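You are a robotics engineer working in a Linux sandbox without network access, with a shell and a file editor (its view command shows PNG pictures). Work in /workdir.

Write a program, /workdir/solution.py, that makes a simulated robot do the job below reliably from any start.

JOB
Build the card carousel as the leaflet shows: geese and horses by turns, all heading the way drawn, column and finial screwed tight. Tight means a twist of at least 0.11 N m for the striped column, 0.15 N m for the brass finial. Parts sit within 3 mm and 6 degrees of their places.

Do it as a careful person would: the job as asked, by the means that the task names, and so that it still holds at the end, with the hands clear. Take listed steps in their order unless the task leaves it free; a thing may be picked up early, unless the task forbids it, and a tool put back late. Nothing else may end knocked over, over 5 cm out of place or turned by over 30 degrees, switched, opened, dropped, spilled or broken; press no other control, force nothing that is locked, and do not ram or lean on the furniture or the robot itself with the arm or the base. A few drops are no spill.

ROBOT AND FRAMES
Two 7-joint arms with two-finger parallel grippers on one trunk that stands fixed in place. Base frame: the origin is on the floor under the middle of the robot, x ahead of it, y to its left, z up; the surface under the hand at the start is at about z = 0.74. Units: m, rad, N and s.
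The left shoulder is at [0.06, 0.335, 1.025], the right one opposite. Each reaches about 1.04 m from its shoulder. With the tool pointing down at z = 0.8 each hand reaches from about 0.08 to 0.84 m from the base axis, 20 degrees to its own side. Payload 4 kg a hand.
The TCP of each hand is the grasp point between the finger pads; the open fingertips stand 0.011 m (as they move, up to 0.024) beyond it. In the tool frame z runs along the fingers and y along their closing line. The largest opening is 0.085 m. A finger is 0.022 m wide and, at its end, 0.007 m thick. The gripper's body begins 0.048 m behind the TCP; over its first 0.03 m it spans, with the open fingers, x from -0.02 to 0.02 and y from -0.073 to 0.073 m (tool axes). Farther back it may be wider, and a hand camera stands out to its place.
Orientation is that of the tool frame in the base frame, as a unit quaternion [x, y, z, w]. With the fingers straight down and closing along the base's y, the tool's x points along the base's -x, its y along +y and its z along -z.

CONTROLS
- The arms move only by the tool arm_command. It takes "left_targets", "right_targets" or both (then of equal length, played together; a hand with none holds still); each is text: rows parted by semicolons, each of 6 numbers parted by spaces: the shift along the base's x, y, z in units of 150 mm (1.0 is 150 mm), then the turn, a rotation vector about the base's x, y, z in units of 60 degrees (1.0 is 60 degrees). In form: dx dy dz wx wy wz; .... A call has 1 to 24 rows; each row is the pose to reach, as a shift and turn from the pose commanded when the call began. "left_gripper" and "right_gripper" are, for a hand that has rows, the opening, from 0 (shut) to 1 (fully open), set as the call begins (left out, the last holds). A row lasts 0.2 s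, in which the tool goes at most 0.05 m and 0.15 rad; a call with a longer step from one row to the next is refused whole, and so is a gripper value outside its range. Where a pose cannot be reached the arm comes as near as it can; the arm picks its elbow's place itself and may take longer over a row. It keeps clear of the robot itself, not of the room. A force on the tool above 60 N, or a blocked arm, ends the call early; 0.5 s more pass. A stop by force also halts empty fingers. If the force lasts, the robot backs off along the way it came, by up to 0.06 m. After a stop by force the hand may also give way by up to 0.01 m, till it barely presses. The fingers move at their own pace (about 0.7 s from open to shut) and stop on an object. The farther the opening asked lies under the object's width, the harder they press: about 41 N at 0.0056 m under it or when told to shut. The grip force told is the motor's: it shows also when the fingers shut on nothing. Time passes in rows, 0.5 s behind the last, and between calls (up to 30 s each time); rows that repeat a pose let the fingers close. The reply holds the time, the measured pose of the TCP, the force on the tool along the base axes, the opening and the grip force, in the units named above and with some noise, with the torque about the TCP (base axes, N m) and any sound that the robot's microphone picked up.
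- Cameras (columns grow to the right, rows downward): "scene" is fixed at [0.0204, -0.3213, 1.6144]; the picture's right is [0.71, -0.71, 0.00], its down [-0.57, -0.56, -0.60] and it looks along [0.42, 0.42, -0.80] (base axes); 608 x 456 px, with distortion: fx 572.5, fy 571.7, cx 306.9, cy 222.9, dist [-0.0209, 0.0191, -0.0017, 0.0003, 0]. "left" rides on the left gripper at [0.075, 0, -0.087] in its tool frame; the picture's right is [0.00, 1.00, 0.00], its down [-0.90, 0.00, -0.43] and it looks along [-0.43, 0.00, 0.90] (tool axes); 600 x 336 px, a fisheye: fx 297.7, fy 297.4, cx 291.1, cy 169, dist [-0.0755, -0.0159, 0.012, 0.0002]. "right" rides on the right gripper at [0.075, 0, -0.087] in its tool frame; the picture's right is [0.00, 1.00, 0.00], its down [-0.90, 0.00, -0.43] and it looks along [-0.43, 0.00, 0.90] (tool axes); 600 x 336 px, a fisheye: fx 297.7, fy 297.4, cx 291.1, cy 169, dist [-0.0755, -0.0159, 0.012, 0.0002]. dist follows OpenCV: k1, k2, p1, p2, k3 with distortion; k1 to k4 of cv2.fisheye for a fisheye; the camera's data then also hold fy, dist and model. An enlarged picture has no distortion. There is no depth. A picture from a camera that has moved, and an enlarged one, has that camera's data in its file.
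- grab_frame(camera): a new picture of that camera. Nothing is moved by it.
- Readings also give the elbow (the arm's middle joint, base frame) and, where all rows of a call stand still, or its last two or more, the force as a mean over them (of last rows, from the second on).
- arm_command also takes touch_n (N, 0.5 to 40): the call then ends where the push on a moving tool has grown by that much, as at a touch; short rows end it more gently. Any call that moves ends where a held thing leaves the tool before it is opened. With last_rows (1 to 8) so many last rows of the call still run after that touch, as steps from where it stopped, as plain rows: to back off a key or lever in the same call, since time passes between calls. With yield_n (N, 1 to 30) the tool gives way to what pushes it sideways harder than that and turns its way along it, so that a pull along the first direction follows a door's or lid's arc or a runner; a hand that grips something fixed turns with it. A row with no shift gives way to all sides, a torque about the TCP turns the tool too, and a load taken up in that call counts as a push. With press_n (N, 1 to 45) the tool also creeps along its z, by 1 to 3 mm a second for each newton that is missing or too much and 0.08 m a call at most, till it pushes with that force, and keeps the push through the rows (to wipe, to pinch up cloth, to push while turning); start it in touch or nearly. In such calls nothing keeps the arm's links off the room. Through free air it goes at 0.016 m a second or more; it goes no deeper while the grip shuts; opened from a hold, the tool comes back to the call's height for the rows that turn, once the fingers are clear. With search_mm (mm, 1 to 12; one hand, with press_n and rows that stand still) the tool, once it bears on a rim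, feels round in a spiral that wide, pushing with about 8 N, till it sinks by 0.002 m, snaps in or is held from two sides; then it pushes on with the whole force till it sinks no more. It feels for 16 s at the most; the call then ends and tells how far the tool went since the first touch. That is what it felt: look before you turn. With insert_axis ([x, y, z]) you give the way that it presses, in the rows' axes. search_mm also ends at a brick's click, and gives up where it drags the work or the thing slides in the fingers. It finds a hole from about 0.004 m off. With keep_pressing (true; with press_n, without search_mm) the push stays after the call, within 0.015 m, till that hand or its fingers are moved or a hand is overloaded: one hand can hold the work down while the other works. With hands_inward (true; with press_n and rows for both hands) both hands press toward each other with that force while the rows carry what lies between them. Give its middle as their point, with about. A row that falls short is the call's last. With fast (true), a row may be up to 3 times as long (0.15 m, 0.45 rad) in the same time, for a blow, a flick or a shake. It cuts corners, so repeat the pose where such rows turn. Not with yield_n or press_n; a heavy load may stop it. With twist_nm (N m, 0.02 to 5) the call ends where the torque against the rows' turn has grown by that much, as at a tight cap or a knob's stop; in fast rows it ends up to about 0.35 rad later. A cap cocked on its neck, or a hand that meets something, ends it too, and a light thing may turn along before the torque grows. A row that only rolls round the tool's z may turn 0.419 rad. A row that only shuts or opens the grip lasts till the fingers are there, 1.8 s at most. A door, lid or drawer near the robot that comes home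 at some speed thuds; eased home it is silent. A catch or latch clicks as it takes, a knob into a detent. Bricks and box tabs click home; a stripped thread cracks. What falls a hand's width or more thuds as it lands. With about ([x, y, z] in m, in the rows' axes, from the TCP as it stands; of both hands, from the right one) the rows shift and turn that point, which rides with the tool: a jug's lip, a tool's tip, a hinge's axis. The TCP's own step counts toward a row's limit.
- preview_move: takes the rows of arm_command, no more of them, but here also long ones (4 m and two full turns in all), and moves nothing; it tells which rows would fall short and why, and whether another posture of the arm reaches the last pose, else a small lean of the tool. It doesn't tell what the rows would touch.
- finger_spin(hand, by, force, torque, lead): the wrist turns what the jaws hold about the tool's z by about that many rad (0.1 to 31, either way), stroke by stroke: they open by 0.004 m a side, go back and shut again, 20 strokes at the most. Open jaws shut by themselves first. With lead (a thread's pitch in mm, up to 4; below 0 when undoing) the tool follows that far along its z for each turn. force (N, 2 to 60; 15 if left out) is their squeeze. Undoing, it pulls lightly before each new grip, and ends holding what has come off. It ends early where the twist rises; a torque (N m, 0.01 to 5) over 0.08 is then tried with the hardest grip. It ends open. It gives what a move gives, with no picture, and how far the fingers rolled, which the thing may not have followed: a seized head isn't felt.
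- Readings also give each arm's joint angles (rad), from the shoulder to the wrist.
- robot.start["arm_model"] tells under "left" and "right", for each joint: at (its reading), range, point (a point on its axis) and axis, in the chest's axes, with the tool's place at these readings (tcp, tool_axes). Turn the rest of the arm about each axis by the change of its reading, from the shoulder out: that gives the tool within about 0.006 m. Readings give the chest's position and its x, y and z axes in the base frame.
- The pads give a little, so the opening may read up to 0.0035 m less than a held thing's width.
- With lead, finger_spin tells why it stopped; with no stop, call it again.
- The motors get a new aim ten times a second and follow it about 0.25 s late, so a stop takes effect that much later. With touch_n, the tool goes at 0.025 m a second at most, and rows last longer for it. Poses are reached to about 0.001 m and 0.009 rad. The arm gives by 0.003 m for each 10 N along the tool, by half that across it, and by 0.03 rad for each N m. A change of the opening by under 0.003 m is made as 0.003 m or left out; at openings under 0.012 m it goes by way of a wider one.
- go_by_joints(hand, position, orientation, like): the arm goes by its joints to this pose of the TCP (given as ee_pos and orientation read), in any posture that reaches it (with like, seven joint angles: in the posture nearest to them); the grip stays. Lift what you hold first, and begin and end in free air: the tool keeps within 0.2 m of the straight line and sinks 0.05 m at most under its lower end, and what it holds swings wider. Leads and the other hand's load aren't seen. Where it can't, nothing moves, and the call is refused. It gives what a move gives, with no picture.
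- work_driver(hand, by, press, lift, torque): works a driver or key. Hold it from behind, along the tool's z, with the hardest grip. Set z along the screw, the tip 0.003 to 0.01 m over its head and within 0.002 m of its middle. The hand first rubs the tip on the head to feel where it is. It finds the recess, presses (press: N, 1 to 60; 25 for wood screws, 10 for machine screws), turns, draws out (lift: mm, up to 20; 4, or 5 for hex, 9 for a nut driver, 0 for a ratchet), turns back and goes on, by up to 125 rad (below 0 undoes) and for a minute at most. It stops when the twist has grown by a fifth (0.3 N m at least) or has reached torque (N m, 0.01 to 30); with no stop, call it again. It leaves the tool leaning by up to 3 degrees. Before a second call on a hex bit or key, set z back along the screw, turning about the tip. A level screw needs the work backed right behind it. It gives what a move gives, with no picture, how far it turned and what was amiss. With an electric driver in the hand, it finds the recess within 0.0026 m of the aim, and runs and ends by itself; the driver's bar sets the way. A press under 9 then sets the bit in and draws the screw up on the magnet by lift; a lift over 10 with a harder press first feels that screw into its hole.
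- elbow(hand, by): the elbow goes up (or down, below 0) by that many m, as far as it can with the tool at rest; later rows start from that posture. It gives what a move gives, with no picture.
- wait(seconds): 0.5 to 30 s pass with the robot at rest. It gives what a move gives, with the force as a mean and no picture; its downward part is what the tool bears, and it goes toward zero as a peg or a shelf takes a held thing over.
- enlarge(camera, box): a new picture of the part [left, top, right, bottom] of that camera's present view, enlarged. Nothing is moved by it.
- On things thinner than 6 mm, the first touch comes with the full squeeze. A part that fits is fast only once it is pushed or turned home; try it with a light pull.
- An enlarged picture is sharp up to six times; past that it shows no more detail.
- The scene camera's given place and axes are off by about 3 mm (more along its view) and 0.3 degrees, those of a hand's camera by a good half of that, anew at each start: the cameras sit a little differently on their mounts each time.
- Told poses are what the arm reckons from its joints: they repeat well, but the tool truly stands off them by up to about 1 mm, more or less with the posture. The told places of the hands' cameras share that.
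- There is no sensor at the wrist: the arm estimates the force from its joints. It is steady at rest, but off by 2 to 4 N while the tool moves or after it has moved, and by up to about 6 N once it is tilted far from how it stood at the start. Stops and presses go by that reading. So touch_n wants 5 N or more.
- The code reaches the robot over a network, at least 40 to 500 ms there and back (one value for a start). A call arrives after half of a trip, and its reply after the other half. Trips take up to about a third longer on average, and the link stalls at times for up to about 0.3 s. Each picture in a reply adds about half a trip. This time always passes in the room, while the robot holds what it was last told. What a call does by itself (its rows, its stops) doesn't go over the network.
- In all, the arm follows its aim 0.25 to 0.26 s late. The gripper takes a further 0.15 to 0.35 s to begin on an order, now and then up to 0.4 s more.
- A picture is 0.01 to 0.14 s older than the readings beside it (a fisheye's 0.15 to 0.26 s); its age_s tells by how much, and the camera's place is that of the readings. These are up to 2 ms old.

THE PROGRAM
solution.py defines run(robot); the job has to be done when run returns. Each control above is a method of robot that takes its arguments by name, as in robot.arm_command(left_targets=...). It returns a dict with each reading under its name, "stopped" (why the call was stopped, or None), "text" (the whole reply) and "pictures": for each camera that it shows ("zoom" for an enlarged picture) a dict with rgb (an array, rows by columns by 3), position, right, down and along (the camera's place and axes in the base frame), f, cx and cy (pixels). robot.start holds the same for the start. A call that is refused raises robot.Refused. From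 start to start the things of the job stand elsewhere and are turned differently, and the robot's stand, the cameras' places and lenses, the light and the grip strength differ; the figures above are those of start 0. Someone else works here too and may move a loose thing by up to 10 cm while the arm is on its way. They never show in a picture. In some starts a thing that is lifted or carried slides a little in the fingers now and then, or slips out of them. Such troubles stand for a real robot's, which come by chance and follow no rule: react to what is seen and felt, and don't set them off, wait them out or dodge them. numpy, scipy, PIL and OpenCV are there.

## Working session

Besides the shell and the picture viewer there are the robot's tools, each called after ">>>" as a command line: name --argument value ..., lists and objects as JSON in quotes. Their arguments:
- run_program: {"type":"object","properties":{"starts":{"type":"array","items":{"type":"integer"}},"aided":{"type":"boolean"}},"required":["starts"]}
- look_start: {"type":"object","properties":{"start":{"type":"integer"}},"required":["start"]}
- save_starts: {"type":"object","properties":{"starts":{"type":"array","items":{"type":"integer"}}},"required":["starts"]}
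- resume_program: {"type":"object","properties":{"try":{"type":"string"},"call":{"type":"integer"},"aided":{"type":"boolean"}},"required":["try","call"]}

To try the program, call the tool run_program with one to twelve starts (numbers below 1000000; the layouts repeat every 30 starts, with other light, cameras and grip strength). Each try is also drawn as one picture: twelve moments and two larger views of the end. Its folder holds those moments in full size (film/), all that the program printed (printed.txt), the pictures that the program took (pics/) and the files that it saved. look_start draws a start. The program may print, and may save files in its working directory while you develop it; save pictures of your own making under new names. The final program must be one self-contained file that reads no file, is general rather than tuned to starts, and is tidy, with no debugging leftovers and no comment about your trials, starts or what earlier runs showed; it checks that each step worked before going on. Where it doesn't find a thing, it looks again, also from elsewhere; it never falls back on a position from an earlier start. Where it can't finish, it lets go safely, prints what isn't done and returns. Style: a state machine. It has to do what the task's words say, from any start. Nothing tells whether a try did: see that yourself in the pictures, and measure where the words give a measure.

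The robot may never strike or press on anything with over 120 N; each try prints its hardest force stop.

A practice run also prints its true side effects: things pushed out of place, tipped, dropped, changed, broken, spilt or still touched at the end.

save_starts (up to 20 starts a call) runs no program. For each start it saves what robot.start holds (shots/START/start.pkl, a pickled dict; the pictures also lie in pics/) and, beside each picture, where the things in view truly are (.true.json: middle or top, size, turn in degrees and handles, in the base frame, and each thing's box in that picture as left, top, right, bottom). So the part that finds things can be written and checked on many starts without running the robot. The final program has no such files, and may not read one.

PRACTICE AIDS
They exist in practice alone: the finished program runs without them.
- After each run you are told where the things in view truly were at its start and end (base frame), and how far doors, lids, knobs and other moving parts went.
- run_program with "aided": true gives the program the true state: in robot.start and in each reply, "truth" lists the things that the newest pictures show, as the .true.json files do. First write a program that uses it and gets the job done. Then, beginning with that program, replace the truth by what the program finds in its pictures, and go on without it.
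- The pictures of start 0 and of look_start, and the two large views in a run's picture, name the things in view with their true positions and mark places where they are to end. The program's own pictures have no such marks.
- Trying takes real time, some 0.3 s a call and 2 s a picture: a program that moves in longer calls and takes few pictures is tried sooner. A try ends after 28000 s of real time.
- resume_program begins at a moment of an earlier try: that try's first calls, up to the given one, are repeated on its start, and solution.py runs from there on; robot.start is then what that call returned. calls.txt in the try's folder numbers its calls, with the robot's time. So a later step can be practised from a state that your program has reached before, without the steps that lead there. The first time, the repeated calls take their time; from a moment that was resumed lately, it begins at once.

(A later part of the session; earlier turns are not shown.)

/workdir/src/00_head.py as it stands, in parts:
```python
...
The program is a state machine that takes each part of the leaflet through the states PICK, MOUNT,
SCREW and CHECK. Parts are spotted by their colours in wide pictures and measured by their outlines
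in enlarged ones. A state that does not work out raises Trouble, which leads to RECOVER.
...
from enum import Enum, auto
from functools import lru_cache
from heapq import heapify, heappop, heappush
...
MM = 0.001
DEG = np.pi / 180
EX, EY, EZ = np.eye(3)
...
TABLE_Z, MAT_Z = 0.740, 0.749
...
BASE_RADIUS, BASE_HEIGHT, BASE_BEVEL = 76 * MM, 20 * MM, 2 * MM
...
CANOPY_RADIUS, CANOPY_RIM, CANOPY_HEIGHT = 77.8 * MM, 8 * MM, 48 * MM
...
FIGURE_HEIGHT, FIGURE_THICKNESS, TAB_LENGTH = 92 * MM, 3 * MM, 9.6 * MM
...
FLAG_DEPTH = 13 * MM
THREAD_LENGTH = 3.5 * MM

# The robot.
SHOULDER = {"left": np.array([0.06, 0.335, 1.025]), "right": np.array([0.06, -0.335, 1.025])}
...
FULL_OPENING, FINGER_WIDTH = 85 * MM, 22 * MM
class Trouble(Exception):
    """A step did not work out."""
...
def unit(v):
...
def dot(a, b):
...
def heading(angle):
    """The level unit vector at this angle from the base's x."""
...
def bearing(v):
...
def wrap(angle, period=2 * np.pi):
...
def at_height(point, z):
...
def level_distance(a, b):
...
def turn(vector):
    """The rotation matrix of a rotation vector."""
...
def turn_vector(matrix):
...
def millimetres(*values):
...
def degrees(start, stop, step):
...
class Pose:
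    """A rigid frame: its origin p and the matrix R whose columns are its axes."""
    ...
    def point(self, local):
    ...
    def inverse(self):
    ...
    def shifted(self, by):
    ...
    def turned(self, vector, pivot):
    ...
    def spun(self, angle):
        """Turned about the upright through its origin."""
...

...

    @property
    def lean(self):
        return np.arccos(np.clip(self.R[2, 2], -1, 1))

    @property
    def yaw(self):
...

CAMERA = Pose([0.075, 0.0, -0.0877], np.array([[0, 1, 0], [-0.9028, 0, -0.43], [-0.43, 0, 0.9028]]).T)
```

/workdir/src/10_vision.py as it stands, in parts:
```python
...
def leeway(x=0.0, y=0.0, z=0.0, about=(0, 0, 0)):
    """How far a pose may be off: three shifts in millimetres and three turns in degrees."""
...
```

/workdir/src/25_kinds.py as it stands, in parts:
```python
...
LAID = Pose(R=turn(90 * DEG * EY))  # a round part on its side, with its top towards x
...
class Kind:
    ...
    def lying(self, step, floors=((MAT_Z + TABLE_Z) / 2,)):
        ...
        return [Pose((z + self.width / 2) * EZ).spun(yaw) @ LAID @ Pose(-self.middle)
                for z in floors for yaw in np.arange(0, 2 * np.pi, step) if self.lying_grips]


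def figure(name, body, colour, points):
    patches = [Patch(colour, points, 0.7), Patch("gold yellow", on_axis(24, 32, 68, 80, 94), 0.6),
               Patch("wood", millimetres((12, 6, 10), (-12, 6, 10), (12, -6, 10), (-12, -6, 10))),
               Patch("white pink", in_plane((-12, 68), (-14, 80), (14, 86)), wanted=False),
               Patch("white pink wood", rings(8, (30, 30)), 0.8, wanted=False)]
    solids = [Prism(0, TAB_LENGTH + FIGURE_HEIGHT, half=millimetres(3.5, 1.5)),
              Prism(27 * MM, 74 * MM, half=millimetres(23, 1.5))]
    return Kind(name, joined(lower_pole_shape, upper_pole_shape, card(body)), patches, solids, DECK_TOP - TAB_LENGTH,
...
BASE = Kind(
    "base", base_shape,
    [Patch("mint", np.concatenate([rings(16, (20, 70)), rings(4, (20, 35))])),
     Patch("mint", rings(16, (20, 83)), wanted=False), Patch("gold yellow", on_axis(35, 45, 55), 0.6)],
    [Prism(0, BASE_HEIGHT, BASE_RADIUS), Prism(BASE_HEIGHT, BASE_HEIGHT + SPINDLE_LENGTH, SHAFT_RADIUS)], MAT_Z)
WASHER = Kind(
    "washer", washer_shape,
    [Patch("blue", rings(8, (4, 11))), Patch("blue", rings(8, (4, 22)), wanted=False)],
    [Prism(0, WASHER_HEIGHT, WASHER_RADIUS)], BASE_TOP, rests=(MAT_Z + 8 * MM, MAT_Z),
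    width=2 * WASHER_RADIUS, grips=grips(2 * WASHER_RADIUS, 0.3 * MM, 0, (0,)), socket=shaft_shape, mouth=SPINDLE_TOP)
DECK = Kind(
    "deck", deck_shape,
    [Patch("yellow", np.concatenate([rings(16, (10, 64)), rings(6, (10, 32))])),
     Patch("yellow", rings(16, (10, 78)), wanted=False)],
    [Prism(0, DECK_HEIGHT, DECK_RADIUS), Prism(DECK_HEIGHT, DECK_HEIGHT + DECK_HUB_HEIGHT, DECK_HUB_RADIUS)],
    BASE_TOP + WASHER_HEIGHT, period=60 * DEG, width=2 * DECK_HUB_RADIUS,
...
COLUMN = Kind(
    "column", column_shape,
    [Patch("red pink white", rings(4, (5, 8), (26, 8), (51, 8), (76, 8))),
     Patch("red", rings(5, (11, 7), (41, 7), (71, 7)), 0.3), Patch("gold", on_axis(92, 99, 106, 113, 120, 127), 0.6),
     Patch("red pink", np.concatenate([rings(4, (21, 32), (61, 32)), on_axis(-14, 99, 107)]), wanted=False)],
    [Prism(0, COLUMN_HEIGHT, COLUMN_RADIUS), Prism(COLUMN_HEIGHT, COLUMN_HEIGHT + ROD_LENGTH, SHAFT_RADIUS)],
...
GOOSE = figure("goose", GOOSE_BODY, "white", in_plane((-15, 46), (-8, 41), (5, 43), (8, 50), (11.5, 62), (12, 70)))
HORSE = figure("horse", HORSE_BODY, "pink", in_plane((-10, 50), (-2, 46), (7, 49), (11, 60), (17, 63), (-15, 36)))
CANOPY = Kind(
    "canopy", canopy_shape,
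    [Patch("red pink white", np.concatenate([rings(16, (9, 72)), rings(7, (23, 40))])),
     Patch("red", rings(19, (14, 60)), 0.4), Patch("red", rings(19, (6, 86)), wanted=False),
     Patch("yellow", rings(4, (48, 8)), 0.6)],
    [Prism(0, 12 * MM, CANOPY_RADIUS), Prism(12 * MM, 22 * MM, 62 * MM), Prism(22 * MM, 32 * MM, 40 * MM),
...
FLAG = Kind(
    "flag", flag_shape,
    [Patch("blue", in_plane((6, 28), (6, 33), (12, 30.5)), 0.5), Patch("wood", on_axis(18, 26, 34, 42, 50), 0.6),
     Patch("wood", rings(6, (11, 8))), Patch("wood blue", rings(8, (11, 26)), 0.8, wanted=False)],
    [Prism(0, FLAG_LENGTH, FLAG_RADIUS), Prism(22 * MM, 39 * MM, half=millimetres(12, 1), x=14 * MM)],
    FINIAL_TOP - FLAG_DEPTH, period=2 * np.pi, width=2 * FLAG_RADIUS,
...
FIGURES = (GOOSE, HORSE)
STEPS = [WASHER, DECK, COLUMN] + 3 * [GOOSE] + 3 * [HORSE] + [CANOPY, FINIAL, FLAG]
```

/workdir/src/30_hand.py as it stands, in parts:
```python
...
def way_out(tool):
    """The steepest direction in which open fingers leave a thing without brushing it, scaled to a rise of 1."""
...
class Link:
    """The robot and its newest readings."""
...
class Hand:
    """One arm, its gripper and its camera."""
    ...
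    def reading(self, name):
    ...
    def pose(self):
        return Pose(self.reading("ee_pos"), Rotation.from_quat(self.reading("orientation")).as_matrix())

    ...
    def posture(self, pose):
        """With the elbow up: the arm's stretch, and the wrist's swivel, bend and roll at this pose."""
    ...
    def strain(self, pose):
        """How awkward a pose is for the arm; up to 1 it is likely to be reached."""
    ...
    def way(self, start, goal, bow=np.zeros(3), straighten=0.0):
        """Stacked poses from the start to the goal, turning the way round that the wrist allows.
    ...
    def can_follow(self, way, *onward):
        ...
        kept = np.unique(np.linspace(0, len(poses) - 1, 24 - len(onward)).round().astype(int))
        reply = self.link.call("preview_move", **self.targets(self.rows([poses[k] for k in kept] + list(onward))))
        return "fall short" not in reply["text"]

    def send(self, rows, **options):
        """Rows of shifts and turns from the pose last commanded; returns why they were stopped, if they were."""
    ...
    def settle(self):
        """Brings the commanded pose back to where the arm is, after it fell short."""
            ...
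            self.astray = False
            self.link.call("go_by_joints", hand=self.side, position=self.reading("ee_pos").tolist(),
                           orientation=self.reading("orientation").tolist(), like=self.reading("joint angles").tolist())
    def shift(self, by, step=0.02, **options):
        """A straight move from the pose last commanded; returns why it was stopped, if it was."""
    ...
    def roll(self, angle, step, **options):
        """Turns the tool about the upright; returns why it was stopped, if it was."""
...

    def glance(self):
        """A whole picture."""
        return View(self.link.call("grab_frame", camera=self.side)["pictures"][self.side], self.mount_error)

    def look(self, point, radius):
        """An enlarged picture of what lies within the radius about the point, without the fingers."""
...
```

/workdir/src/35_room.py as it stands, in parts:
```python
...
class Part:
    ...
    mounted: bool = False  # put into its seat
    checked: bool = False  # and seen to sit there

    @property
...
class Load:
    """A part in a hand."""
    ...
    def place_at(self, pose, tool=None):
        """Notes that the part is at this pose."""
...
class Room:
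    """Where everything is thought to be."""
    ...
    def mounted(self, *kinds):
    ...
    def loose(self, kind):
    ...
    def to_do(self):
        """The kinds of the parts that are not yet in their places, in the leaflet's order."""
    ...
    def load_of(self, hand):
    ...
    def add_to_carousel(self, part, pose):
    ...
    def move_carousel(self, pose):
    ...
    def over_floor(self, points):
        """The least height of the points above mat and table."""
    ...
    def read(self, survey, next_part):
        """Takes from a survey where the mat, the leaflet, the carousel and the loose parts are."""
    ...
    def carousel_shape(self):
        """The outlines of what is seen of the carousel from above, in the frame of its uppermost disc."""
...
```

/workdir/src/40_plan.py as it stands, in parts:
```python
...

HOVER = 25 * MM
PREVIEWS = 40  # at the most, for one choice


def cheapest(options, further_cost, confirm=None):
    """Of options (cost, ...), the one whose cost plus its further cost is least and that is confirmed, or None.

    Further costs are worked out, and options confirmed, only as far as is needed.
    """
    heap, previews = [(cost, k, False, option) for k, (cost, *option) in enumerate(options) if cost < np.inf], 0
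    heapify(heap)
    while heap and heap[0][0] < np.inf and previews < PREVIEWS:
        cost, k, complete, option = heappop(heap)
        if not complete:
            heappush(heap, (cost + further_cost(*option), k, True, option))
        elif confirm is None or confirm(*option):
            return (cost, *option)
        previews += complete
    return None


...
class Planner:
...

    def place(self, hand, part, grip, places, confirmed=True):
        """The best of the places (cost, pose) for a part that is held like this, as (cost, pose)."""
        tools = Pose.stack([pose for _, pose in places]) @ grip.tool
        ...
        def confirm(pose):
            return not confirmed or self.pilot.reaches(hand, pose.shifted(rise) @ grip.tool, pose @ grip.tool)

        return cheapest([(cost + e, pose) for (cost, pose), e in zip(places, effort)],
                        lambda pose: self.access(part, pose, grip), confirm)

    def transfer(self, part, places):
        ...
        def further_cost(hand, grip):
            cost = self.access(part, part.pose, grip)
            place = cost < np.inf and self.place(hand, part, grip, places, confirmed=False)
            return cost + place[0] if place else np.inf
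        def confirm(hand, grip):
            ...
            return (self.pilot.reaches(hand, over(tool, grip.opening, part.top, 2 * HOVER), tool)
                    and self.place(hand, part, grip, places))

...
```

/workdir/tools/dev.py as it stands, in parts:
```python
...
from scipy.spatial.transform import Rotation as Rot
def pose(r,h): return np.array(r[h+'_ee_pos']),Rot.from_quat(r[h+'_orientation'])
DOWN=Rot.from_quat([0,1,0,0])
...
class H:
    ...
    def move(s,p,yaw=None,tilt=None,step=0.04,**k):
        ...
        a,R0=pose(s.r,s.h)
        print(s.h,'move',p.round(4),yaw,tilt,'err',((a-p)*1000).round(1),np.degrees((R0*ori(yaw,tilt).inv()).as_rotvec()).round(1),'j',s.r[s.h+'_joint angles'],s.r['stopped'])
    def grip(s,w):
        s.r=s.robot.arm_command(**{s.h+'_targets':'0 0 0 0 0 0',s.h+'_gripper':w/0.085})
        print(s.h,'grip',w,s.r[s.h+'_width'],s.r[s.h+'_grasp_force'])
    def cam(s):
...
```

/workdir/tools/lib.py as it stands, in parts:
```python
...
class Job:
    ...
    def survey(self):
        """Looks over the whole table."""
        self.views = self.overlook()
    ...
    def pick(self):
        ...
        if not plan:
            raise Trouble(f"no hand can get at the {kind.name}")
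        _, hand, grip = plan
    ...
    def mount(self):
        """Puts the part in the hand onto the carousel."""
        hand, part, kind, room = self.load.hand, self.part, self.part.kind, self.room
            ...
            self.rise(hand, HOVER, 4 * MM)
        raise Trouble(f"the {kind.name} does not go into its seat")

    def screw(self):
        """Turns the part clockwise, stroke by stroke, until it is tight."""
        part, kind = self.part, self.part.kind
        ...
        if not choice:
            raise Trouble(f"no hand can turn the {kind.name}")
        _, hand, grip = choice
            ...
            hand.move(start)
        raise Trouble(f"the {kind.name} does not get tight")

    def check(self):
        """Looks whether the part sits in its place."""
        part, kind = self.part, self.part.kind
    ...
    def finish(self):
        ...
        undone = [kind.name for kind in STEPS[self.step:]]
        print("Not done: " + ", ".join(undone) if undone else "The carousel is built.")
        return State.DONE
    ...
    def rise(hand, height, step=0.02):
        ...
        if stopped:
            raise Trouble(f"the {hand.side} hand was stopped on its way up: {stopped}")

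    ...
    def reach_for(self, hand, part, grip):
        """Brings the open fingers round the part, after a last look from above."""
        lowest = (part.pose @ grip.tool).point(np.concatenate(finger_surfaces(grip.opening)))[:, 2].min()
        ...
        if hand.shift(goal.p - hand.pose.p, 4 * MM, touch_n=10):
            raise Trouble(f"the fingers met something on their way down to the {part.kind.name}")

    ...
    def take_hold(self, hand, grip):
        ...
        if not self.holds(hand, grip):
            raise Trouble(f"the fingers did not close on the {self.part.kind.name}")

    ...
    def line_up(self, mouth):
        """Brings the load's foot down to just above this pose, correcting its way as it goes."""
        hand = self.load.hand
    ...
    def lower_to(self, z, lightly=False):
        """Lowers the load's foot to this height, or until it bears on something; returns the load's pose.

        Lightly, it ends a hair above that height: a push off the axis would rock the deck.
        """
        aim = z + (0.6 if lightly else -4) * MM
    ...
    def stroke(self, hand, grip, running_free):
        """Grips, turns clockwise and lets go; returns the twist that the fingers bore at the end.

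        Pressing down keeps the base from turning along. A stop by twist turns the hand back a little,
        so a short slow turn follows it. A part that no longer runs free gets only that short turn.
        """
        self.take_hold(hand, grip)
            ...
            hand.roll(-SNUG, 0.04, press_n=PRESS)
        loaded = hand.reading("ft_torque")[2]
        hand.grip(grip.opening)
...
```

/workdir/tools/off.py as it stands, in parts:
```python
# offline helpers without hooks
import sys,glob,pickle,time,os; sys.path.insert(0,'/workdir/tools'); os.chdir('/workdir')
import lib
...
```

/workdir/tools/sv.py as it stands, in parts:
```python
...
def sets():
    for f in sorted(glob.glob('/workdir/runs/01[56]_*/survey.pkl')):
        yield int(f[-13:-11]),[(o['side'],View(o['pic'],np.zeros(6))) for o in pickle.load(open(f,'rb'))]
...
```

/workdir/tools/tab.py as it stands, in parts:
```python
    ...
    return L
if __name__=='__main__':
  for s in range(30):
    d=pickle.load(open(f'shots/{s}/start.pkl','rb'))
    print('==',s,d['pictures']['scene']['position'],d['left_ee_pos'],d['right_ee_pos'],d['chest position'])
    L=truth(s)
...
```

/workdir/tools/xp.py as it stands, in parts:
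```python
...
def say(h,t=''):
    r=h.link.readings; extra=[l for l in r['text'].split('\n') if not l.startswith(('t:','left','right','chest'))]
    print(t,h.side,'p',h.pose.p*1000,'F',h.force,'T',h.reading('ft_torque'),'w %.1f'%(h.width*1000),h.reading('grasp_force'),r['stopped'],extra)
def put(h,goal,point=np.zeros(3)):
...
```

```bash
cd /workdir; python3 - <<'E'
import sys; sys.path.insert(0,'tools')
from ed import sub
sub('40_plan.py',
'''HOVER = 25 * MM
PREVIEWS = 40  # at the most, for one choice


def cheapest(options, further_cost, confirm=None):
    """Of options (cost, ...), the one whose cost plus its further cost is least and that is confirmed, or None.

    Further costs are worked out, and options confirmed, only as far as is needed.
    """
    heap, previews = [(cost, k, False, option) for k, (cost, *option) in enumerate(options) if cost < np.inf], 0
    heapify(heap)
    while heap and heap[0][0] < np.inf and previews < PREVIEWS:
        cost, k, complete, option = heappop(heap)
        if not complete:
            heappush(heap, (cost + further_cost(*option), k, True, option))
        elif confirm is None or confirm(*option):
            return (cost, *option)
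        previews += complete
    return None
''','''HOVER = 25 * MM


def cheapest(options, further_cost, confirm, tries=40):
    """Of options (cost, ...), the one whose cost plus its further cost is least and that is confirmed, or None.

    Further costs are worked out only as far as is needed, and so many options are put to the test at the most.
    """
    heap = [(cost, k, False, option) for k, (cost, *option) in enumerate(options)]
    heapify(heap)
    while heap and heap[0][0] < np.inf and tries:
        cost, k, complete, option = heappop(heap)
        if not complete:
            heappush(heap, (cost + further_cost(*option), k, True, option))
        elif confirm(*option):
            return (cost, *option)
        tries -= complete
    return None
''',
'''    def place(self, hand, part, grip, places, confirmed=True):
        """The best of the places (cost, pose) for a part that is held like this, as (cost, pose)."""''',
'''    def place(self, hand, part, grip, places, previews=40):
        """The best of the places (cost, pose) for a part that is held like this, as (cost, pose)."""''',
'''            return not confirmed or self.pilot''','''            return not previews or self.pilot''',
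'''                        lambda pose: self.access(part, pose, grip), confirm)''','''                        lambda pose: self.access(part, pose, grip), confirm, max(previews, 1))''',
'''places, confirmed=False)''','''places, previews=0)''',
'''and self.place(hand, part, grip, places))''','''and self.place(hand, part, grip, places, previews=3))''')
E
cat > src/45_eyes.py <<'E'


# ---------------------------------------------------------------- looking

SURVEY_STATIONS = [(0.42, 0.17, 0), (0.42, 0.17, -25), (0.58, 0.17, -30), (0.50, 0.36, -25)]  # x, |y|, tilt
SEEN, WELL_SEEN = 0.45, 0.7  # shares of an outline that have an edge on them


class Eyes:
    """Looks with the hands' cameras, and keeps up to date where things are thought to be."""

    def __init__(self, planner):
        self.planner, self.pilot, self.hands, self.room = planner, planner.pilot, planner.hands, planner.room
        self.surveys = 0
        self.views = []  # of the last survey, each with the hand that took it

    def overlook(self):
        """Takes whole pictures of the table with the free hands, each time from other places."""
        free = [hand for hand in self.hands if not self.room.load_of(hand)]
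        elsewhere = 0.04 * min(self.surveys, 1) * heading(2.4 * self.surveys)
        self.surveys, self.views = self.surveys + 1, []
        for hand in free:
            sides = (hand.sense,) if len(free) == 2 else (hand.sense, -0.5 * hand.sense)
            for x, y, tilt in [(x, side * y, tilt) for side in sides for x, y, tilt in SURVEY_STATIONS]:
                choice = self.planner.station(hand, elsewhere + [x, y, 1.12], tilt * DEG)
                if choice:
                    self.pilot.travel(hand, choice[1])
                    if hand.width < FULL_OPENING - 3 * MM:
                        hand.grip(FULL_OPENING)
                    self.views.append((hand, hand.glance()))

    def read_views(self, next_part):
        if not self.views:
            raise Trouble("no hand gets a view of the table")
        casts = {hand: colour_cast([view for other, view in self.views if other is hand]) for hand in dict(self.views)}
        for hand, view in self.views:
            view.set_mount(hand.mount_error)
        self.room.read(Survey([view for _, view in self.views], [casts[hand] for hand, _ in self.views]), next_part)

    def calibrate(self, hand):
        """Looks at the base from all sides, to learn how the camera sits on this hand."""
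        base, views, poses = self.room.parts[0], [], []
        top = base.pose.point(BASE_HEIGHT * EZ)
        around = bearing(top - SHOULDER[hand.side]) + hand.sense * degrees(40, 321, 56)
        for yaw, tilts in zip(around, 3 * [(0, -15), (25, 12, 0)]):
            choice = self.planner.viewpoint([hand], top, 0.05, yaws=yaw + degrees(-20, 21, 10), tilts=tilts)
            if choice:
                self.pilot.travel(hand, choice[2])
                views.append(hand.look(top, BASE_RADIUS + 12 * MM))
                pose, support = find(views[-1:], base_shape, base.pose, leeway(9, 9, 7, (0.6, 0.6, 0)))
                if support < SEEN:
                    raise Trouble("the base is not where it was seen")
                poses.append(pose)
        if len(views) < 3:
            raise Trouble(f"the {hand.side} hand cannot look at the base from enough sides")
        self.room.move_carousel(Pose(at_height(hand.calibrate(views, base_shape, poses, MAT_Z).p, 0)))

    def from_two_sides(self, part, size):
        """Enlarged pictures of all within this size about a part's middle; a mounted one's carousel is measured too."""
        hands, views = self.hands, []
        while len(views) < 2:
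            choice = self.planner.viewpoint(hands, part.middle, size, part, views and views[0])
            if not choice:
                raise Trouble(f"no hand can look at the {part.kind.name}")
            _, hand, pose = choice
            self.pilot.travel(hand, pose)
            if part.mounted and not views:
                self.locate_carousel(hand)
            hands = [hand]
            views.append(hand.look(part.middle, size + (8 if part.mounted else 20) * MM))
        return views

    @staticmethod
    def fit_freely(views, kind, pose, support):
        """From the best fit of a part as it ought to stand, the same or a clearly better one in any attitude."""
        spans = leeway(4, 4, 5, (8, 8, 6 if kind.period else 0))
        free, free_support = find(views, kind.shape, pose, spans, pose @ Pose(kind.middle))
        return (free, free_support) if free_support > support + 0.08 else (pose, support)

    def examine(self, part):
        """Measures a loose part that has been spotted; returns whether it is there."""
        kind, views = part.kind, self.from_two_sides(part, part.kind.size)
        fits = []
        for guess, spans in kind.guesses(part.pose):
            fits.append(find(views, kind.shape, guess, spans, guess @ Pose(kind.middle)))
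            if fits[-1][1] > WELL_SEEN:
                break
        pose, support = self.fit_freely(views, kind, *max(fits, key=lambda found: found[1]))
        if support > SEEN:
            part.pose = pose
        return support > SEEN

    def inspect(self, part):
        """Where a mounted part truly is; None if it is not seen near its seat."""
        kind, views = part.kind, self.from_two_sides(part, part.kind.size)
        lean = 6 if kind.foot else 0
        spans = leeway(2, 2, 0, (lean, lean if kind is FLAG else 0, 6 if kind.period else 0))
        pose, support = self.fit_freely(views, kind, *find(views, kind.shape, part.pose, spans, part.pose @ Pose(5 * MM * EZ)))
        return pose if support > 0.35 else None

    def doubtful_figures(self):
        """The mounted figures that are not plainly seen to stand upright."""
        views = self.from_two_sides(self.room.mounted(COLUMN)[0], BASE_RADIUS + 10 * MM)
        fits = {part: find(views, part.kind.shape, part.pose, leeway(1, 1, 0, (6, 0, 0)), part.pose @ Pose(5 * MM * EZ))
                for part in self.room.mounted(*FIGURES)}
        return [part for part, (pose, support) in fits.items() if support < 0.4 or pose.lean > UPRIGHT]

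    def last_look(self, hand, part):
        """Measures once more where a part is, from right above it.

        Of a flat part that is seen edge on, only the place and heading of its plane are measured.
        """
        kind, view = part.kind, hand.look(part.middle, part.kind.size + 12 * MM)
        frame = Pose(part.middle).spun(bearing(hand.pose.R[:, 1]) - np.pi / 2)
        spans = leeway(0 if kind.foot else 5, 5, 0, (0, 0, 4 if kind.period or part.lying else 0))
        pose, support = find([view], kind.shape, part.pose, spans, frame)
        if support < SEEN:
            raise Trouble(f"the {kind.name} is not where it was seen")
        part.pose = pose

    def look_past_load(self, hand, point, radius):
        view, load = hand.look(point, radius), self.room.load_of(hand)
        if load:
            view.blind(load.pose(view.tool).point(load.part.kind.surface))
        return view

    def locate_carousel(self, hand):
        """Measures where the carousel stands and how its deck is turned."""
        widest = self.room.widest()
        disc = self.room.carousel.shifted(widest.seat * EZ)
        view = self.look_past_load(hand, disc.point(10 * MM * EZ), CANOPY_RADIUS + 15 * MM)
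        pose, support = find([view], self.room.carousel_shape(), disc, leeway(9, 9, 0, (0, 0, 29 if widest is DECK else 0)))
        if support < 0.25:
            raise Trouble("the carousel is not where it was seen")
        self.room.move_carousel(pose.shifted(-widest.seat * EZ))

    def sight(self, mouth):
        """Looks past the load at the carousel; mouth is where the load must go in, in the carousel's frame."""
        room, load = self.room, self.room.load
        choice = self.planner.sighting((room.carousel @ mouth @ load.grip.tool).R, at_height(room.carousel.p, mouth.p[2]))
        if not choice:
            raise Trouble(f"the carousel cannot be seen past the {load.part.kind.name}")
        self.pilot.travel(load.hand, choice[1])
        self.locate_carousel(load.hand)
        if load.part.kind not in FIGURES:
            if not self.measure_mouth(self.look_past_load(load.hand, room.carousel.point(mouth.p), 20 * MM), mouth, 3):
                raise Trouble(f"the place for the {load.part.kind.name} is not seen")

    def measure_mouth(self, view, mouth, span):
        """Corrects the carousel's place by the shaft's tip, hole or slot that the load must meet, if that is seen."""
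        due = self.room.carousel @ mouth
        pose, support = find([view], self.room.load.part.kind.socket, due, leeway(span, span))
        if support > 0.5:
            self.room.move_carousel(self.room.carousel.shifted(pose.p - due.p))
        return support > 0.5

    def measure_foot(self, mouth):
        """Measures the foot of a slim load and the mouth below it, in one picture."""
        load = self.room.load
        kind, view = load.part.kind, load.hand.look(load.pose().p - 8 * MM * EZ, 25 * MM)
        self.measure_mouth(view, mouth, 1.6)
        self.note_load(view, *find([view], kind.foot, load.pose(view.tool), leeway(12, 2.5), blank=kind.beyond_foot))

    def measure_load(self):
        """Measures how the load sits in the fingers."""
        load = self.room.load
        kind, view = load.part.kind, load.hand.look(load.pose().point(load.part.kind.middle), load.part.kind.size + 10 * MM)
        pads = view.tool @ Pose(10 * MM * EZ)
        found = find([view], kind.shape, load.pose(view.tool), leeway(4, 0.8, 2, (0.6, 3, 0)), pads)
        if found[1] < WELL_SEEN:
            slid = find([view], kind.shape, load.pose(view.tool), leeway(8, 0.8, 10, (0.6, 15, 0)), pads)
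            found = slid if slid[1] > found[1] + 0.08 else found
        self.note_load(view, *found)

    def note_load(self, view, pose, support):
        if support < 0.3:
            raise Trouble(f"the {self.room.load.part.kind.name} is not seen in the fingers")
        self.room.load.place_at(pose, view.tool)
E
cat > src/50_job.py <<'E'


# ---------------------------------------------------------------- the job

class State(Enum):
    SURVEY = auto()
    CALIBRATE = auto()
    FIND = auto()
    PICK = auto()
    RELAY = auto()
    MOUNT = auto()
    SCREW = auto()
    CHECK = auto()
    STRAIGHTEN = auto()
    REVIEW = auto()
    RECOVER = auto()
    FINISH = auto()
    DONE = auto()


PROBES = millimetres((0, 0, 0), (0, 0, 0), (1.8, 0, 0), (-1.8, 0, 0), (0, 1.3, 0), (0, -1.3, 0), (3.5, 0, 0), (-3.5, 0, 0))
STROKE, SNUG, PRESS = 190 * DEG, 8 * DEG, 6.0
TROUBLES_PER_STEP, RELAYS_PER_STEP, STRAIGHTENINGS_PER_PART = 6, 5, 3


class Job:
    def __init__(self, robot):
        self.link = Link(robot)
        self.hands = [Hand(self.link, side) for side in ("left", "right")]
        self.room = Room()
        self.pilot = Pilot(self.hands, self.room)
        self.planner = Planner(self.pilot)
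        self.eyes = Eyes(self.planner)
        self.calibrated = self.reviewed = False
        self.part = None  # the part of this step, once it is chosen
        self.troubles, self.relays, self.misses, self.straightenings = Counter(), Counter(), Counter(), Counter()
        self.state = State.SURVEY

    @property
    def step(self):
        return len(STEPS) - len(self.room.to_do())

    def run(self):
        while self.state is not State.DONE:
            self.planner.doubt = 0.04 * self.troubles[self.step]
            try:
                self.state = getattr(self, self.state.name.lower())()
            except Trouble as trouble:
                print(f"{self.state.name}: {trouble}")
                self.troubles[self.step] += 1
                self.state = State.RECOVER if self.troubles[self.step] < TROUBLES_PER_STEP else State.FINISH

    def pending(self):
        """The state in which the job goes on."""
        if not self.calibrated:
            return State.CALIBRATE
        if self.room.load:
            return State.RELAY if self.room.load.source.lean > 45 * DEG else State.MOUNT
        self.part = self.part or next((part for part in self.room.mounted() if not part.checked), None)
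        if self.part and self.part.mounted:
            return State.SCREW if self.part.kind.twist and not self.part.tight else State.CHECK
        if not self.room.to_do():
            return State.FINISH
        return State.REVIEW if self.room.to_do()[0] is CANOPY and not self.reviewed else State.FIND

    # ------------------------------------------------------------ states

    def survey(self):
        """Looks over the whole table."""
        self.eyes.overlook()
        self.eyes.read_views(self.part)
        return self.pending()

    def calibrate(self):
        """Learns how each camera sits on its hand, and reads the survey anew with that."""
        for hand in self.hands:
            self.eyes.calibrate(hand)
        self.calibrated, self.room.mat, self.room.holders = True, None, []
        self.eyes.read_views(self.part)
        return State.FIND

    def find(self):
        """Takes a close look where the survey has spotted the next part, until it is found."""
        kind, room = self.room.to_do()[0], self.room
        spotted = [part for part in room.loose(kind) if part.pose]
        if spotted and self.part not in spotted:
            self.part = min(spotted, key=lambda part: level_distance(part.pose.p, room.carousel.p))
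        while spotted and self.part.pose:
            if self.eyes.examine(self.part):
                room.leads = []
                return State.PICK
            self.part.pose = room.leads.pop(0) if room.leads else None
        raise Trouble(f"the {kind.name} is not in sight")

    def pick(self):
        """Takes the part with a grip that also suits its seat, or else a place on the way there."""
        part, kind = self.part, self.part.kind
        direct = not part.lying and self.planner.transfer(part, self.room.seats(kind))
        plan = direct or self.planner.transfer(part, self.planner.way_stations(part))
        if not plan:
            raise Trouble(f"no hand can get at the {kind.name}")
        _, hand, grip = plan
        self.reach_for(hand, part, grip)
        self.take_hold(hand, grip)
        self.room.load = Load(hand, part, grip, part.pose)
        closing = hand.pose.R[:, 1]
        self.room.load.place_at(part.pose.shifted(dot(hand.pose.p - part.middle, closing) * closing))
        on_shaft = kind not in FIGURES and level_distance(part.pose.p, self.room.carousel.p) < 10 * MM
        self.rise(hand, (HOVER + (kind.mouth - part.pose.p[2] if on_shaft else 0)) * EZ, 4 * MM)
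        return State.MOUNT if direct else State.RELAY

    def relay(self):
        """Sets the part down so that the next grip is a better one."""
        load = self.room.load
        self.relays[self.step] += 1
        choice = self.planner.place(load.hand, load.part, load.grip, self.planner.way_stations(load.part) + [(5.0, load.source)])
        if not choice or self.relays[self.step] > RELAYS_PER_STEP:
            raise Trouble(f"the {load.part.kind.name} cannot be brought to its seat")
        self.set_down(choice[1])
        return State.FIND

    def mount(self):
        """Puts the part in the hand onto the carousel."""
        room, load = self.room, self.room.load
        hand, kind = load.hand, load.part.kind
        choice = self.planner.place(hand, load.part, load.grip, room.seats(kind))
        if not choice:
            return State.RELAY
        seat = room.carousel.inverse() @ choice[1]
        mouth, rest = (Pose(at_height(seat.p, z), seat.R) for z in (kind.mouth, kind.seat + kind.thread))
        self.eyes.sight(mouth)
        self.pilot.travel(hand, room.carousel @ mouth.shifted(HOVER * EZ) @ load.grip.tool)
        if kind.foot:
            self.eyes.measure_foot(mouth)
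        else:
            self.eyes.measure_load()
        self.line_up(room.carousel @ mouth @ Pose(PROBES[self.misses[load.part] % len(PROBES)]))
        foot = self.lower_to(rest.p[2], lightly=kind in FIGURES)
        if foot.p[2] < (mouth.p[2] + rest.p[2]) / 2:
            room.add_to_carousel(load.part, room.carousel @ rest)
            self.let_go()
            return self.pending()
        load.place_at(Pose(at_height(foot.p, kind.mouth), foot.R))  # it bears on the rim, which tells its true height
        self.rise(hand, HOVER * EZ, 4 * MM)
        self.misses[load.part] += 1
        if self.misses[load.part] % 4 == 0:
            raise Trouble(f"the {kind.name} does not go into its seat")
        return State.MOUNT

    def screw(self):
        """Turns the part clockwise, stroke by stroke, until it is tight."""
        part, kind = self.part, self.part.kind
        choice = self.planner.turning(part, STROKE + SNUG)
        if not choice:
            raise Trouble(f"no hand can turn the {kind.name}")
        _, hand, grip = choice
        self.reach_for(hand, part, grip)
        start, twists = part.pose @ grip.tool, [0.0]
        for _ in range(16):
            twists.append(self.stroke(hand, grip, running_free=twists[-1] < 0.07))
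            if twists[-1] > 2 * kind.twist + 0.05 or min(twists[-2:]) > kind.twist + 0.02:
                part.pose, part.tight = Pose(at_height(part.pose.p, kind.seat), part.pose.R), True
                self.clear_of(hand, part)
                return State.CHECK
            hand.roll((start.yaw - hand.pose.yaw + 10 * DEG) % (2 * np.pi) - 10 * DEG, 0.4)
            hand.move(start)
        raise Trouble(f"the {kind.name} does not get tight")

    def check(self):
        """Looks whether the part sits in its place."""
        part = self.part
        pose = self.eyes.inspect(part)
        if not pose or np.linalg.norm(pose.p - part.pose.p) > 2.5 * MM or pose.lean > 5.5 * DEG:
            part.pose, part.mounted = (part.pose, True) if part.tight else (pose or part.pose, False)
            raise Trouble(f"the {part.kind.name} does not sit in its place")
        if part.kind in FIGURES and pose.lean > UPRIGHT and self.straightenings[part] < STRAIGHTENINGS_PER_PART:
            return State.STRAIGHTEN
        part.checked, self.part = True, None
        return self.pending()

    def straighten(self):
        """Pinches a figure that leans in its slot, which draws it upright."""
        part = self.part
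        self.straightenings[part] += 1
        plan = self.planner.transfer(part, [(0.0, part.pose)])
        if plan:
            _, hand, grip = plan
            grip = replace(grip, opening=grip.opening + 7 * MM)
            self.pilot.travel(hand, over(part.pose @ grip.tool, grip.opening, part.top))
            self.eyes.locate_carousel(hand)
            self.descend(hand, part, grip)
            self.take_hold(hand, grip)
            hand.grip(grip.opening)
            self.clear_of(hand, part)
        return State.CHECK

    def review(self):
        """Looks at all figures once more, before the canopy covers them."""
        for part in self.eyes.doubtful_figures():
            part.checked = False
        self.reviewed = True
        return self.pending()

    def recover(self):
        """Frees the hands, and has everything looked at anew."""
        load = self.room.load
        if load and not load.held:
            load.part.pose, self.room.load = load.pose(), None
        for hand in self.hands:
            hand.settle()
            if hand.pose.p[2] < 1.0:
                if not self.room.load_of(hand) and hand.reading("grasp_force") > 5:
                    hand.grip(hand.width + 12 * MM)
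                hand.shift(min(0.1, 1.02 - hand.pose.p[2]) * way_out(hand.pose), 0.012)
                hand.settle()
        return State.SURVEY

    def finish(self):
        """Puts down what is still held, clears the hands and tells what is not done."""
        for action in (self.recover, self.give_back, self.drop_gently, *(partial(self.pilot.park, h) for h in self.hands)):
            try:
                if self.room.to_do() or action is not self.recover:
                    action()
            except Trouble as trouble:
                print(f"FINISH: {trouble}")
        undone = [kind.name for kind in self.room.to_do()]
        print("Not done: " + ", ".join(undone) if undone else "The carousel is built.")
        return State.DONE

    # ------------------------------------------------------------ handling

    @staticmethod
    def rise(hand, by, step):
        stopped = hand.shift(by, step)
        if stopped:
            raise Trouble(f"the {hand.side} hand was stopped on its way up: {stopped}")

    def clear_of(self, hand, part):
        self.rise(hand, over(hand.pose, hand.width, part.top).p - hand.pose.p, 0.012)

    def reach_for(self, hand, part, grip):
        """Brings the open fingers round the part, after a last look from above."""
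        self.pilot.travel(hand, over(part.pose @ grip.tool, grip.opening, part.top))
        hand.grip(grip.opening)
        self.eyes.last_look(hand, part)
        self.descend(hand, part, grip)

    @staticmethod
    def descend(hand, part, grip):
        goal = part.pose @ grip.tool
        if abs(hand.width - grip.opening) > 2 * MM:
            hand.grip(grip.opening)
        hand.move(over(goal, grip.opening, part.top, 6 * MM))
        if hand.shift(goal.p - hand.pose.p, 4 * MM, touch_n=10):
            raise Trouble(f"the fingers met something on their way down to the {part.kind.name}")

    def take_hold(self, hand, grip):
        hand.grip(0.0)
        if not hand.holds(grip):
            raise Trouble(f"the fingers did not close on the {self.part.kind.name}")

    def line_up(self, mouth):
        """Brings the load's foot down to just above this pose, correcting its way as it goes."""
        load = self.room.load
        for _ in range(7):
            foot = load.pose(load.hand.glance().tool)
            off, height = at_height(mouth.p - foot.p, 0), foot.p[2] - mouth.p[2]
            if height < 4.5 * MM and np.linalg.norm(off) < 0.6 * MM:
                return
            askew = turn_vector(mouth.R @ foot.R.T)
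            askew = askew if np.linalg.norm(askew) > 0.7 * DEG else np.zeros(3)
            move = off + ((2.5 if 4.5 * MM < height < 12 * MM else 8) * MM - height) * EZ
            row = np.append(move - np.cross(askew, foot.p - load.hand.pose.p), askew)
            if load.hand.send([row * k / 4 for k in (1, 2, 3, 4, 4)], touch_n=9):
                return

    def lower_to(self, z, lightly=False):
        """Lowers the load's foot to this height, or until it bears on something; returns the load's pose.

        Lightly, it ends a hair above that height: a push off the axis would rock the deck.
        """
        load, aim = self.room.load, z + (0.6 if lightly else -4) * MM
        for force in (6, 8):
            load.hand.shift((aim - load.pose().p[2]) * EZ, 1.3 * MM, touch_n=force)
            if not load.hand.holds(load.grip):
                raise Trouble(f"the {load.part.kind.name} has left the fingers")
            if load.pose().p[2] < z + 2 * MM:
                break
        return load.pose()

    def stroke(self, hand, grip, running_free):
        """Grips, turns clockwise and lets go; returns the twist that the fingers bore at the end.

        Pressing down keeps the base from turning along. A stop by twist turns the hand back a little,
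        so a short slow turn follows it. A part that no longer runs free gets only that short turn.
        """
        self.take_hold(hand, grip)
        if not running_free or hand.roll(-STROKE, 0.16, press_n=PRESS, twist_nm=0.25):
            hand.roll(-SNUG, 0.04, press_n=PRESS)
        loaded = hand.reading("ft_torque")[2]
        hand.grip(grip.opening)
        return loaded - hand.reading("ft_torque")[2]

    def let_go(self):
        load, self.room.load = self.room.load, None
        load.hand.grip(load.grip.opening)
        self.clear_of(load.hand, load.part)

    def set_down(self, place):
        load = self.room.load
        self.pilot.travel(load.hand, place.shifted(HOVER * EZ) @ load.grip.tool)
        if not load.part.kind.foot:
            self.eyes.measure_load()
        self.line_up(place.shifted((TAB_LENGTH if load.part.kind.foot else 3 * MM) * EZ))
        self.lower_to(place.p[2])
        load.part.pose = place
        self.let_go()

    def give_back(self):
        if self.room.load:
            self.set_down(self.room.load.source)

    def drop_gently(self):
        """Lowers a load that could not be given back onto whatever is below it, and lets go."""
        load = self.room.load
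        if load:
            load.hand.settle()
            load.hand.shift(-self.room.over_floor(load.pose().point(load.part.kind.surface)) * EZ, 4 * MM, touch_n=6)
            load.part.pose = load.pose()
            self.let_go()


def run(robot):
    Job(robot).run()
E
python3 - <<'E'
import sys; sys.path.insert(0,'tools')
from ed import sub
sub('00_head.py','from functools import lru_cache','from functools import lru_cache, partial',
'THREAD_LENGTH = 3.5 * MM\n','THREAD_LENGTH = 3.5 * MM\nUPRIGHT = 2 * DEG  # the greatest lean of a figure that is left as it is\n')
sub('35_room.py','''    checked: bool = False  # and seen to sit there
''','''    tight: bool = False
    checked: bool = False  # seen to sit in its seat
''','''
    @property
    def held(self):
        return max(self.grip.width - 4 * MM, 1.5 * MM) < self.hand.width < self.grip.width + 3 * MM
''','')
sub('30_hand.py','''    def glance(self):''','''    def holds(self, grip):
        return max(grip.width - 4 * MM, 1.5 * MM) < self.width < grip.width + 3 * MM

    def glance(self):''')
sub('50_job.py','if load and not load.held:','if load and not load.hand.holds(load.grip):',
'''        for action in (self.recover, self.give_back, self.drop_gently, *(partial(self.pilot.park, h) for h in self.hands)):
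            try:
                if self.room.to_do() or action is not self.recover:
                    action()
''','''        undone = [kind.name for kind in self.room.to_do()]
        letting_go = [self.recover, self.give_back, self.drop_gently] if undone else []
        for action in letting_go + [partial(self.pilot.park, hand) for hand in self.hands]:
            try:
                action()
''','''        undone = [kind.name for kind in self.room.to_do()]
        print("Not''','''        print("Not''')
sub('25_kinds.py','''                for z in floors for yaw in np.arange(0, 2 * np.pi, step) if self.lying_grips]
''','''                for z in floors for yaw in np.arange(0, 2 * np.pi, step) if self.lying_grips]

    def guesses(self, spotted):
        """How it may be placed where it was spotted, each with its leeway about its middle; the likeliest first."""
        middle, lies = spotted.point(self.middle), spotted.lean > 45 * DEG
        standing = [(Pose(at_height(middle, z)).spun(spotted.yaw), leeway(10, 10, 0, (0, 0, self.period / 2 / DEG)))
                    for z in sorted(self.rests, key=lambda z: abs(z - spotted.p[2]))]
        lying = [(pose.shifted(at_height(middle, 0)), leeway(6, 10, 10, (180, 0, 0))) for pose in self.lying(2 * np.pi)]
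        return [(spotted, leeway(6, 10, 22, (12, 6, 0)))] + lying + standing if lies else standing + lying
''')
E
cat > tools/devhook.py <<'E'
# development wrapper: logs, overlays, resume.
import sys,os,pickle,time,glob,io
sys.path.insert(0,'/workdir/tools')
import lib
from lib import *
np.set_printoptions(precision=1,suppress=True,linewidth=200)
KINDS={k.name:k for k in [BASE]+STEPS}
G=dict(n=0,calls=0,job=None,truth={},t0=time.time(),pics=True,stop=None,previews=0,after=None)
def log(*a):
    with open('log.txt','a') as f: print('[%d %.0fs]'%(G['calls'],time.time()-G['t0']),*a,file=f)
class P(pickle.Pickler):
    def persistent_id(s,o):
        if isinstance(o,Kind): return ('kind',o.name)
        if G['job'] is not None and o is G['job'].link.robot: return ('robot',0)
class U(pickle.Unpickler):
    def persistent_load(s,i): return KINDS[i[1]] if i[0]=='kind' else s.robot
def load(path,robot=None):
    u=U(open(path,'rb')); u.robot=robot; return u.load()
def dump(o,path): P(open(path,'wb')).dump(o)
def draw(v,shape,pose):
    im=np.nan_to_num(getattr(v,'raw',v.rgb)).astype(float); im[np.isnan(v.rgb[...,0])]*=[.6,.6,1.5]
    im=(255*(im.clip(0,255)/255)**.75).astype(np.uint8)[...,::-1].copy()
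    for u in v.project(seen_outline(shape,pose,v)[:,0]): cv2.circle(im,tuple(int(x) for x in np.round(u*8).clip(-1e5,1e5)),9,(255,0,255),-1,cv2.LINE_AA,3)
    return im
def freeze(view):
    v=View.__new__(View); v.__dict__.update(view.__dict__); v.nan=np.packbits(np.isnan(v.rgb[...,0])); v.rgb=None; v.raw=cv2.imencode('.png',v.raw)[1]; return v
def truth_of(kind,near):
    T=[t for t in G.get('last',[]) if t['name'].split()[-1]==kind.name]
    return min(T,key=lambda t:np.linalg.norm(np.array(t['centre'])-near)) if T else None
def tstr(kind,pose):
    m=pose.point(kind.middle); t=truth_of(kind,m)
    return '' if not t else 'TRUE d%s tilt %s yaw %s (est lean %.1f yaw %.0f)'%(((np.array(t['centre'])-m)*1000).round(),t['tilt'],t['yaw'],pose.lean/DEG,pose.yaw/DEG)
def cur():
    j=G['job']; return j.part.kind if j.part else (j.room.to_do()+[FLAG])[0]
def install():
    call0,view0,find0=Link.call,View.__init__,lib.find
    def vinit(s,*a): view0(s,*a); s.raw=s.rgb.astype(np.uint8)
    def find(views,shape,guess,spans,frame=None,blank=None):
        p,s=find0(views,shape,guess,spans,frame,blank); G['n']+=1; who=sys._getframe(1).f_code.co_name.replace('<dictcomp>','review'); f=guess
        kind=cur(); name='f%03d_%s_%s'%(G['n'],kind.name,who)
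        log('  ',name,'sup %.2f'%s,'p',p.p*1000,'loc',(p.p-f.p)@f.R*1000,'rot',turn_vector(f.R.T@p.R)/DEG,tstr(kind,p) if shape is kind.shape or shape is kind.foot else '')
        if G['pics']:
            cv2.imwrite(name+'.jpg',np.hstack([draw(v,shape,p) for v in views]),[1,88])
            if who!='fit_freely': pickle.dump(([freeze(v) for v in views],f,p,spans,frame,G.get('last')),open(name+'.pkl','wb'))
        return p,s
    def call(s,control,**a):
        if control!='preview_move': G['calls']+=1
        else: G['previews']+=1
        r=call0(s,control,**a); j=G['job']
        if control=='preview_move':
            if 'fall short' in r['text']: log('      preview',sys._getframe(2).f_code.co_name,[l[:150] for l in r['text'].split('\n') if 'fall short' in l])
            return r
        if r.get('pictures'): G['last']=r.get('truth') or []
        for t in r.get('truth') or []: G['truth'].setdefault(t['name'],[]).append((G['calls'],t))
        side='left' if 'left_targets' in a else 'right' if 'right_targets' in a else a.get('hand')
        opts={k:v for k,v in a.items() if 'targets' not in k and k not in('position','orientation','like')}
        extra=[l for l in r['text'].split('\n') if l and not l.startswith(('t:','left_','right_','chest','left joints','right joints','stopped'))] if side else []
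        if side and (opts or r['stopped'] or extra):
            log('     ',side[0],opts,'p',np.array(r[side+'_ee_pos'])*1000,'F',np.array(r[side+'_ft_force']),'Tz %.2f'%r[side+'_ft_torque'][2],'w %.1f g %.0f'%(r[side+'_width']*1000,r[side+'_grasp_force']),(r['stopped'] or '')[:90],[e[:140] for e in extra] or '',[(t['name'][-6:],t['yaw']) for t in r.get('truth') or [] if t['name'][-4:] in('nial','base','lumn')] if j.state is State.SCREW else '')
        if control=='grab_frame' and j.room.load and j.room.load.hand.side==a['camera']:
            ld=j.room.load; v=View(r['pictures'][a['camera']],ld.hand.mount_error)
            log('      glance foot',(ld.pose(v.tool).p*1000).round(2).tolist())
        if G['after']: G['after'](j,control,a,r)
        return r
    lib.find,Link.call,View.__init__=find,call,vinit
    for st in State:
        if st is State.DONE: continue
        def wrapped(s,f=getattr(Job,st.name.lower()),st=st):
            if s.state is not st: return f(s)
            log('==',st.name,cur().name,s.step,'t=%.0f'%s.link.readings['t'],'previews',G['previews'])
            if st in (State.FIND,State.FINISH) and s.step and G['truth']:
                T=[t for L in G['truth'].values() for c,t in L if c>G['calls']-8]; T={(t['name'],round(bearing(np.array(t['centre'])-s.room.carousel.p)*3/np.pi+.01)*(t['name'][9:12]!='dec')):t for t in T}
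                log('   truth',[(t['name'][9:12],round(t['centre'][2]*1000),t['tilt']) for t in T.values() if t['name'][9:12] in('goo','hor','dec') and level_distance(t['centre'],s.room.carousel.p)<.07])
            if G['stop'] and G['stop'](s): return State.DONE
            views=s.eyes.views; s.eyes.views=[] if s.calibrated else views; rd=s.link.readings; s.link.readings=None
            G['dump']=(G['calls'],G['previews'])
            dump(s,'state_%04d.pkl'%(G['calls']+G['previews'])); s.eyes.views=views; s.link.readings=rd
            try: return f(s)
            except Trouble as t: log('!! TROUBLE',t); raise
        setattr(Job,st.name.lower(),wrapped)
    rv=Eyes.read_views
    def read_views(s,*a):
        j=G['job']
        if G['pics']: pickle.dump([(h.side,v.raw,{k:x for k,x in v.__dict__.items() if k not in('rgb','raw')}) for h,v in s.views],open('views%d.pkl'%s.surveys,'wb'))
        if sum(j.troubles.values()):
            T={(t['name'],tuple(t['centre'])):t for L in G['truth'].values() for c,t in L if c>G['calls']-26}; pickle.dump(list(T.values()),open('truth%d.pkl'%s.surveys,'wb'))
            log('   TRUTH',[(t['centre'],t['yaw'],t['tilt']) for t in T.values() if t['name'].endswith(cur().name)])
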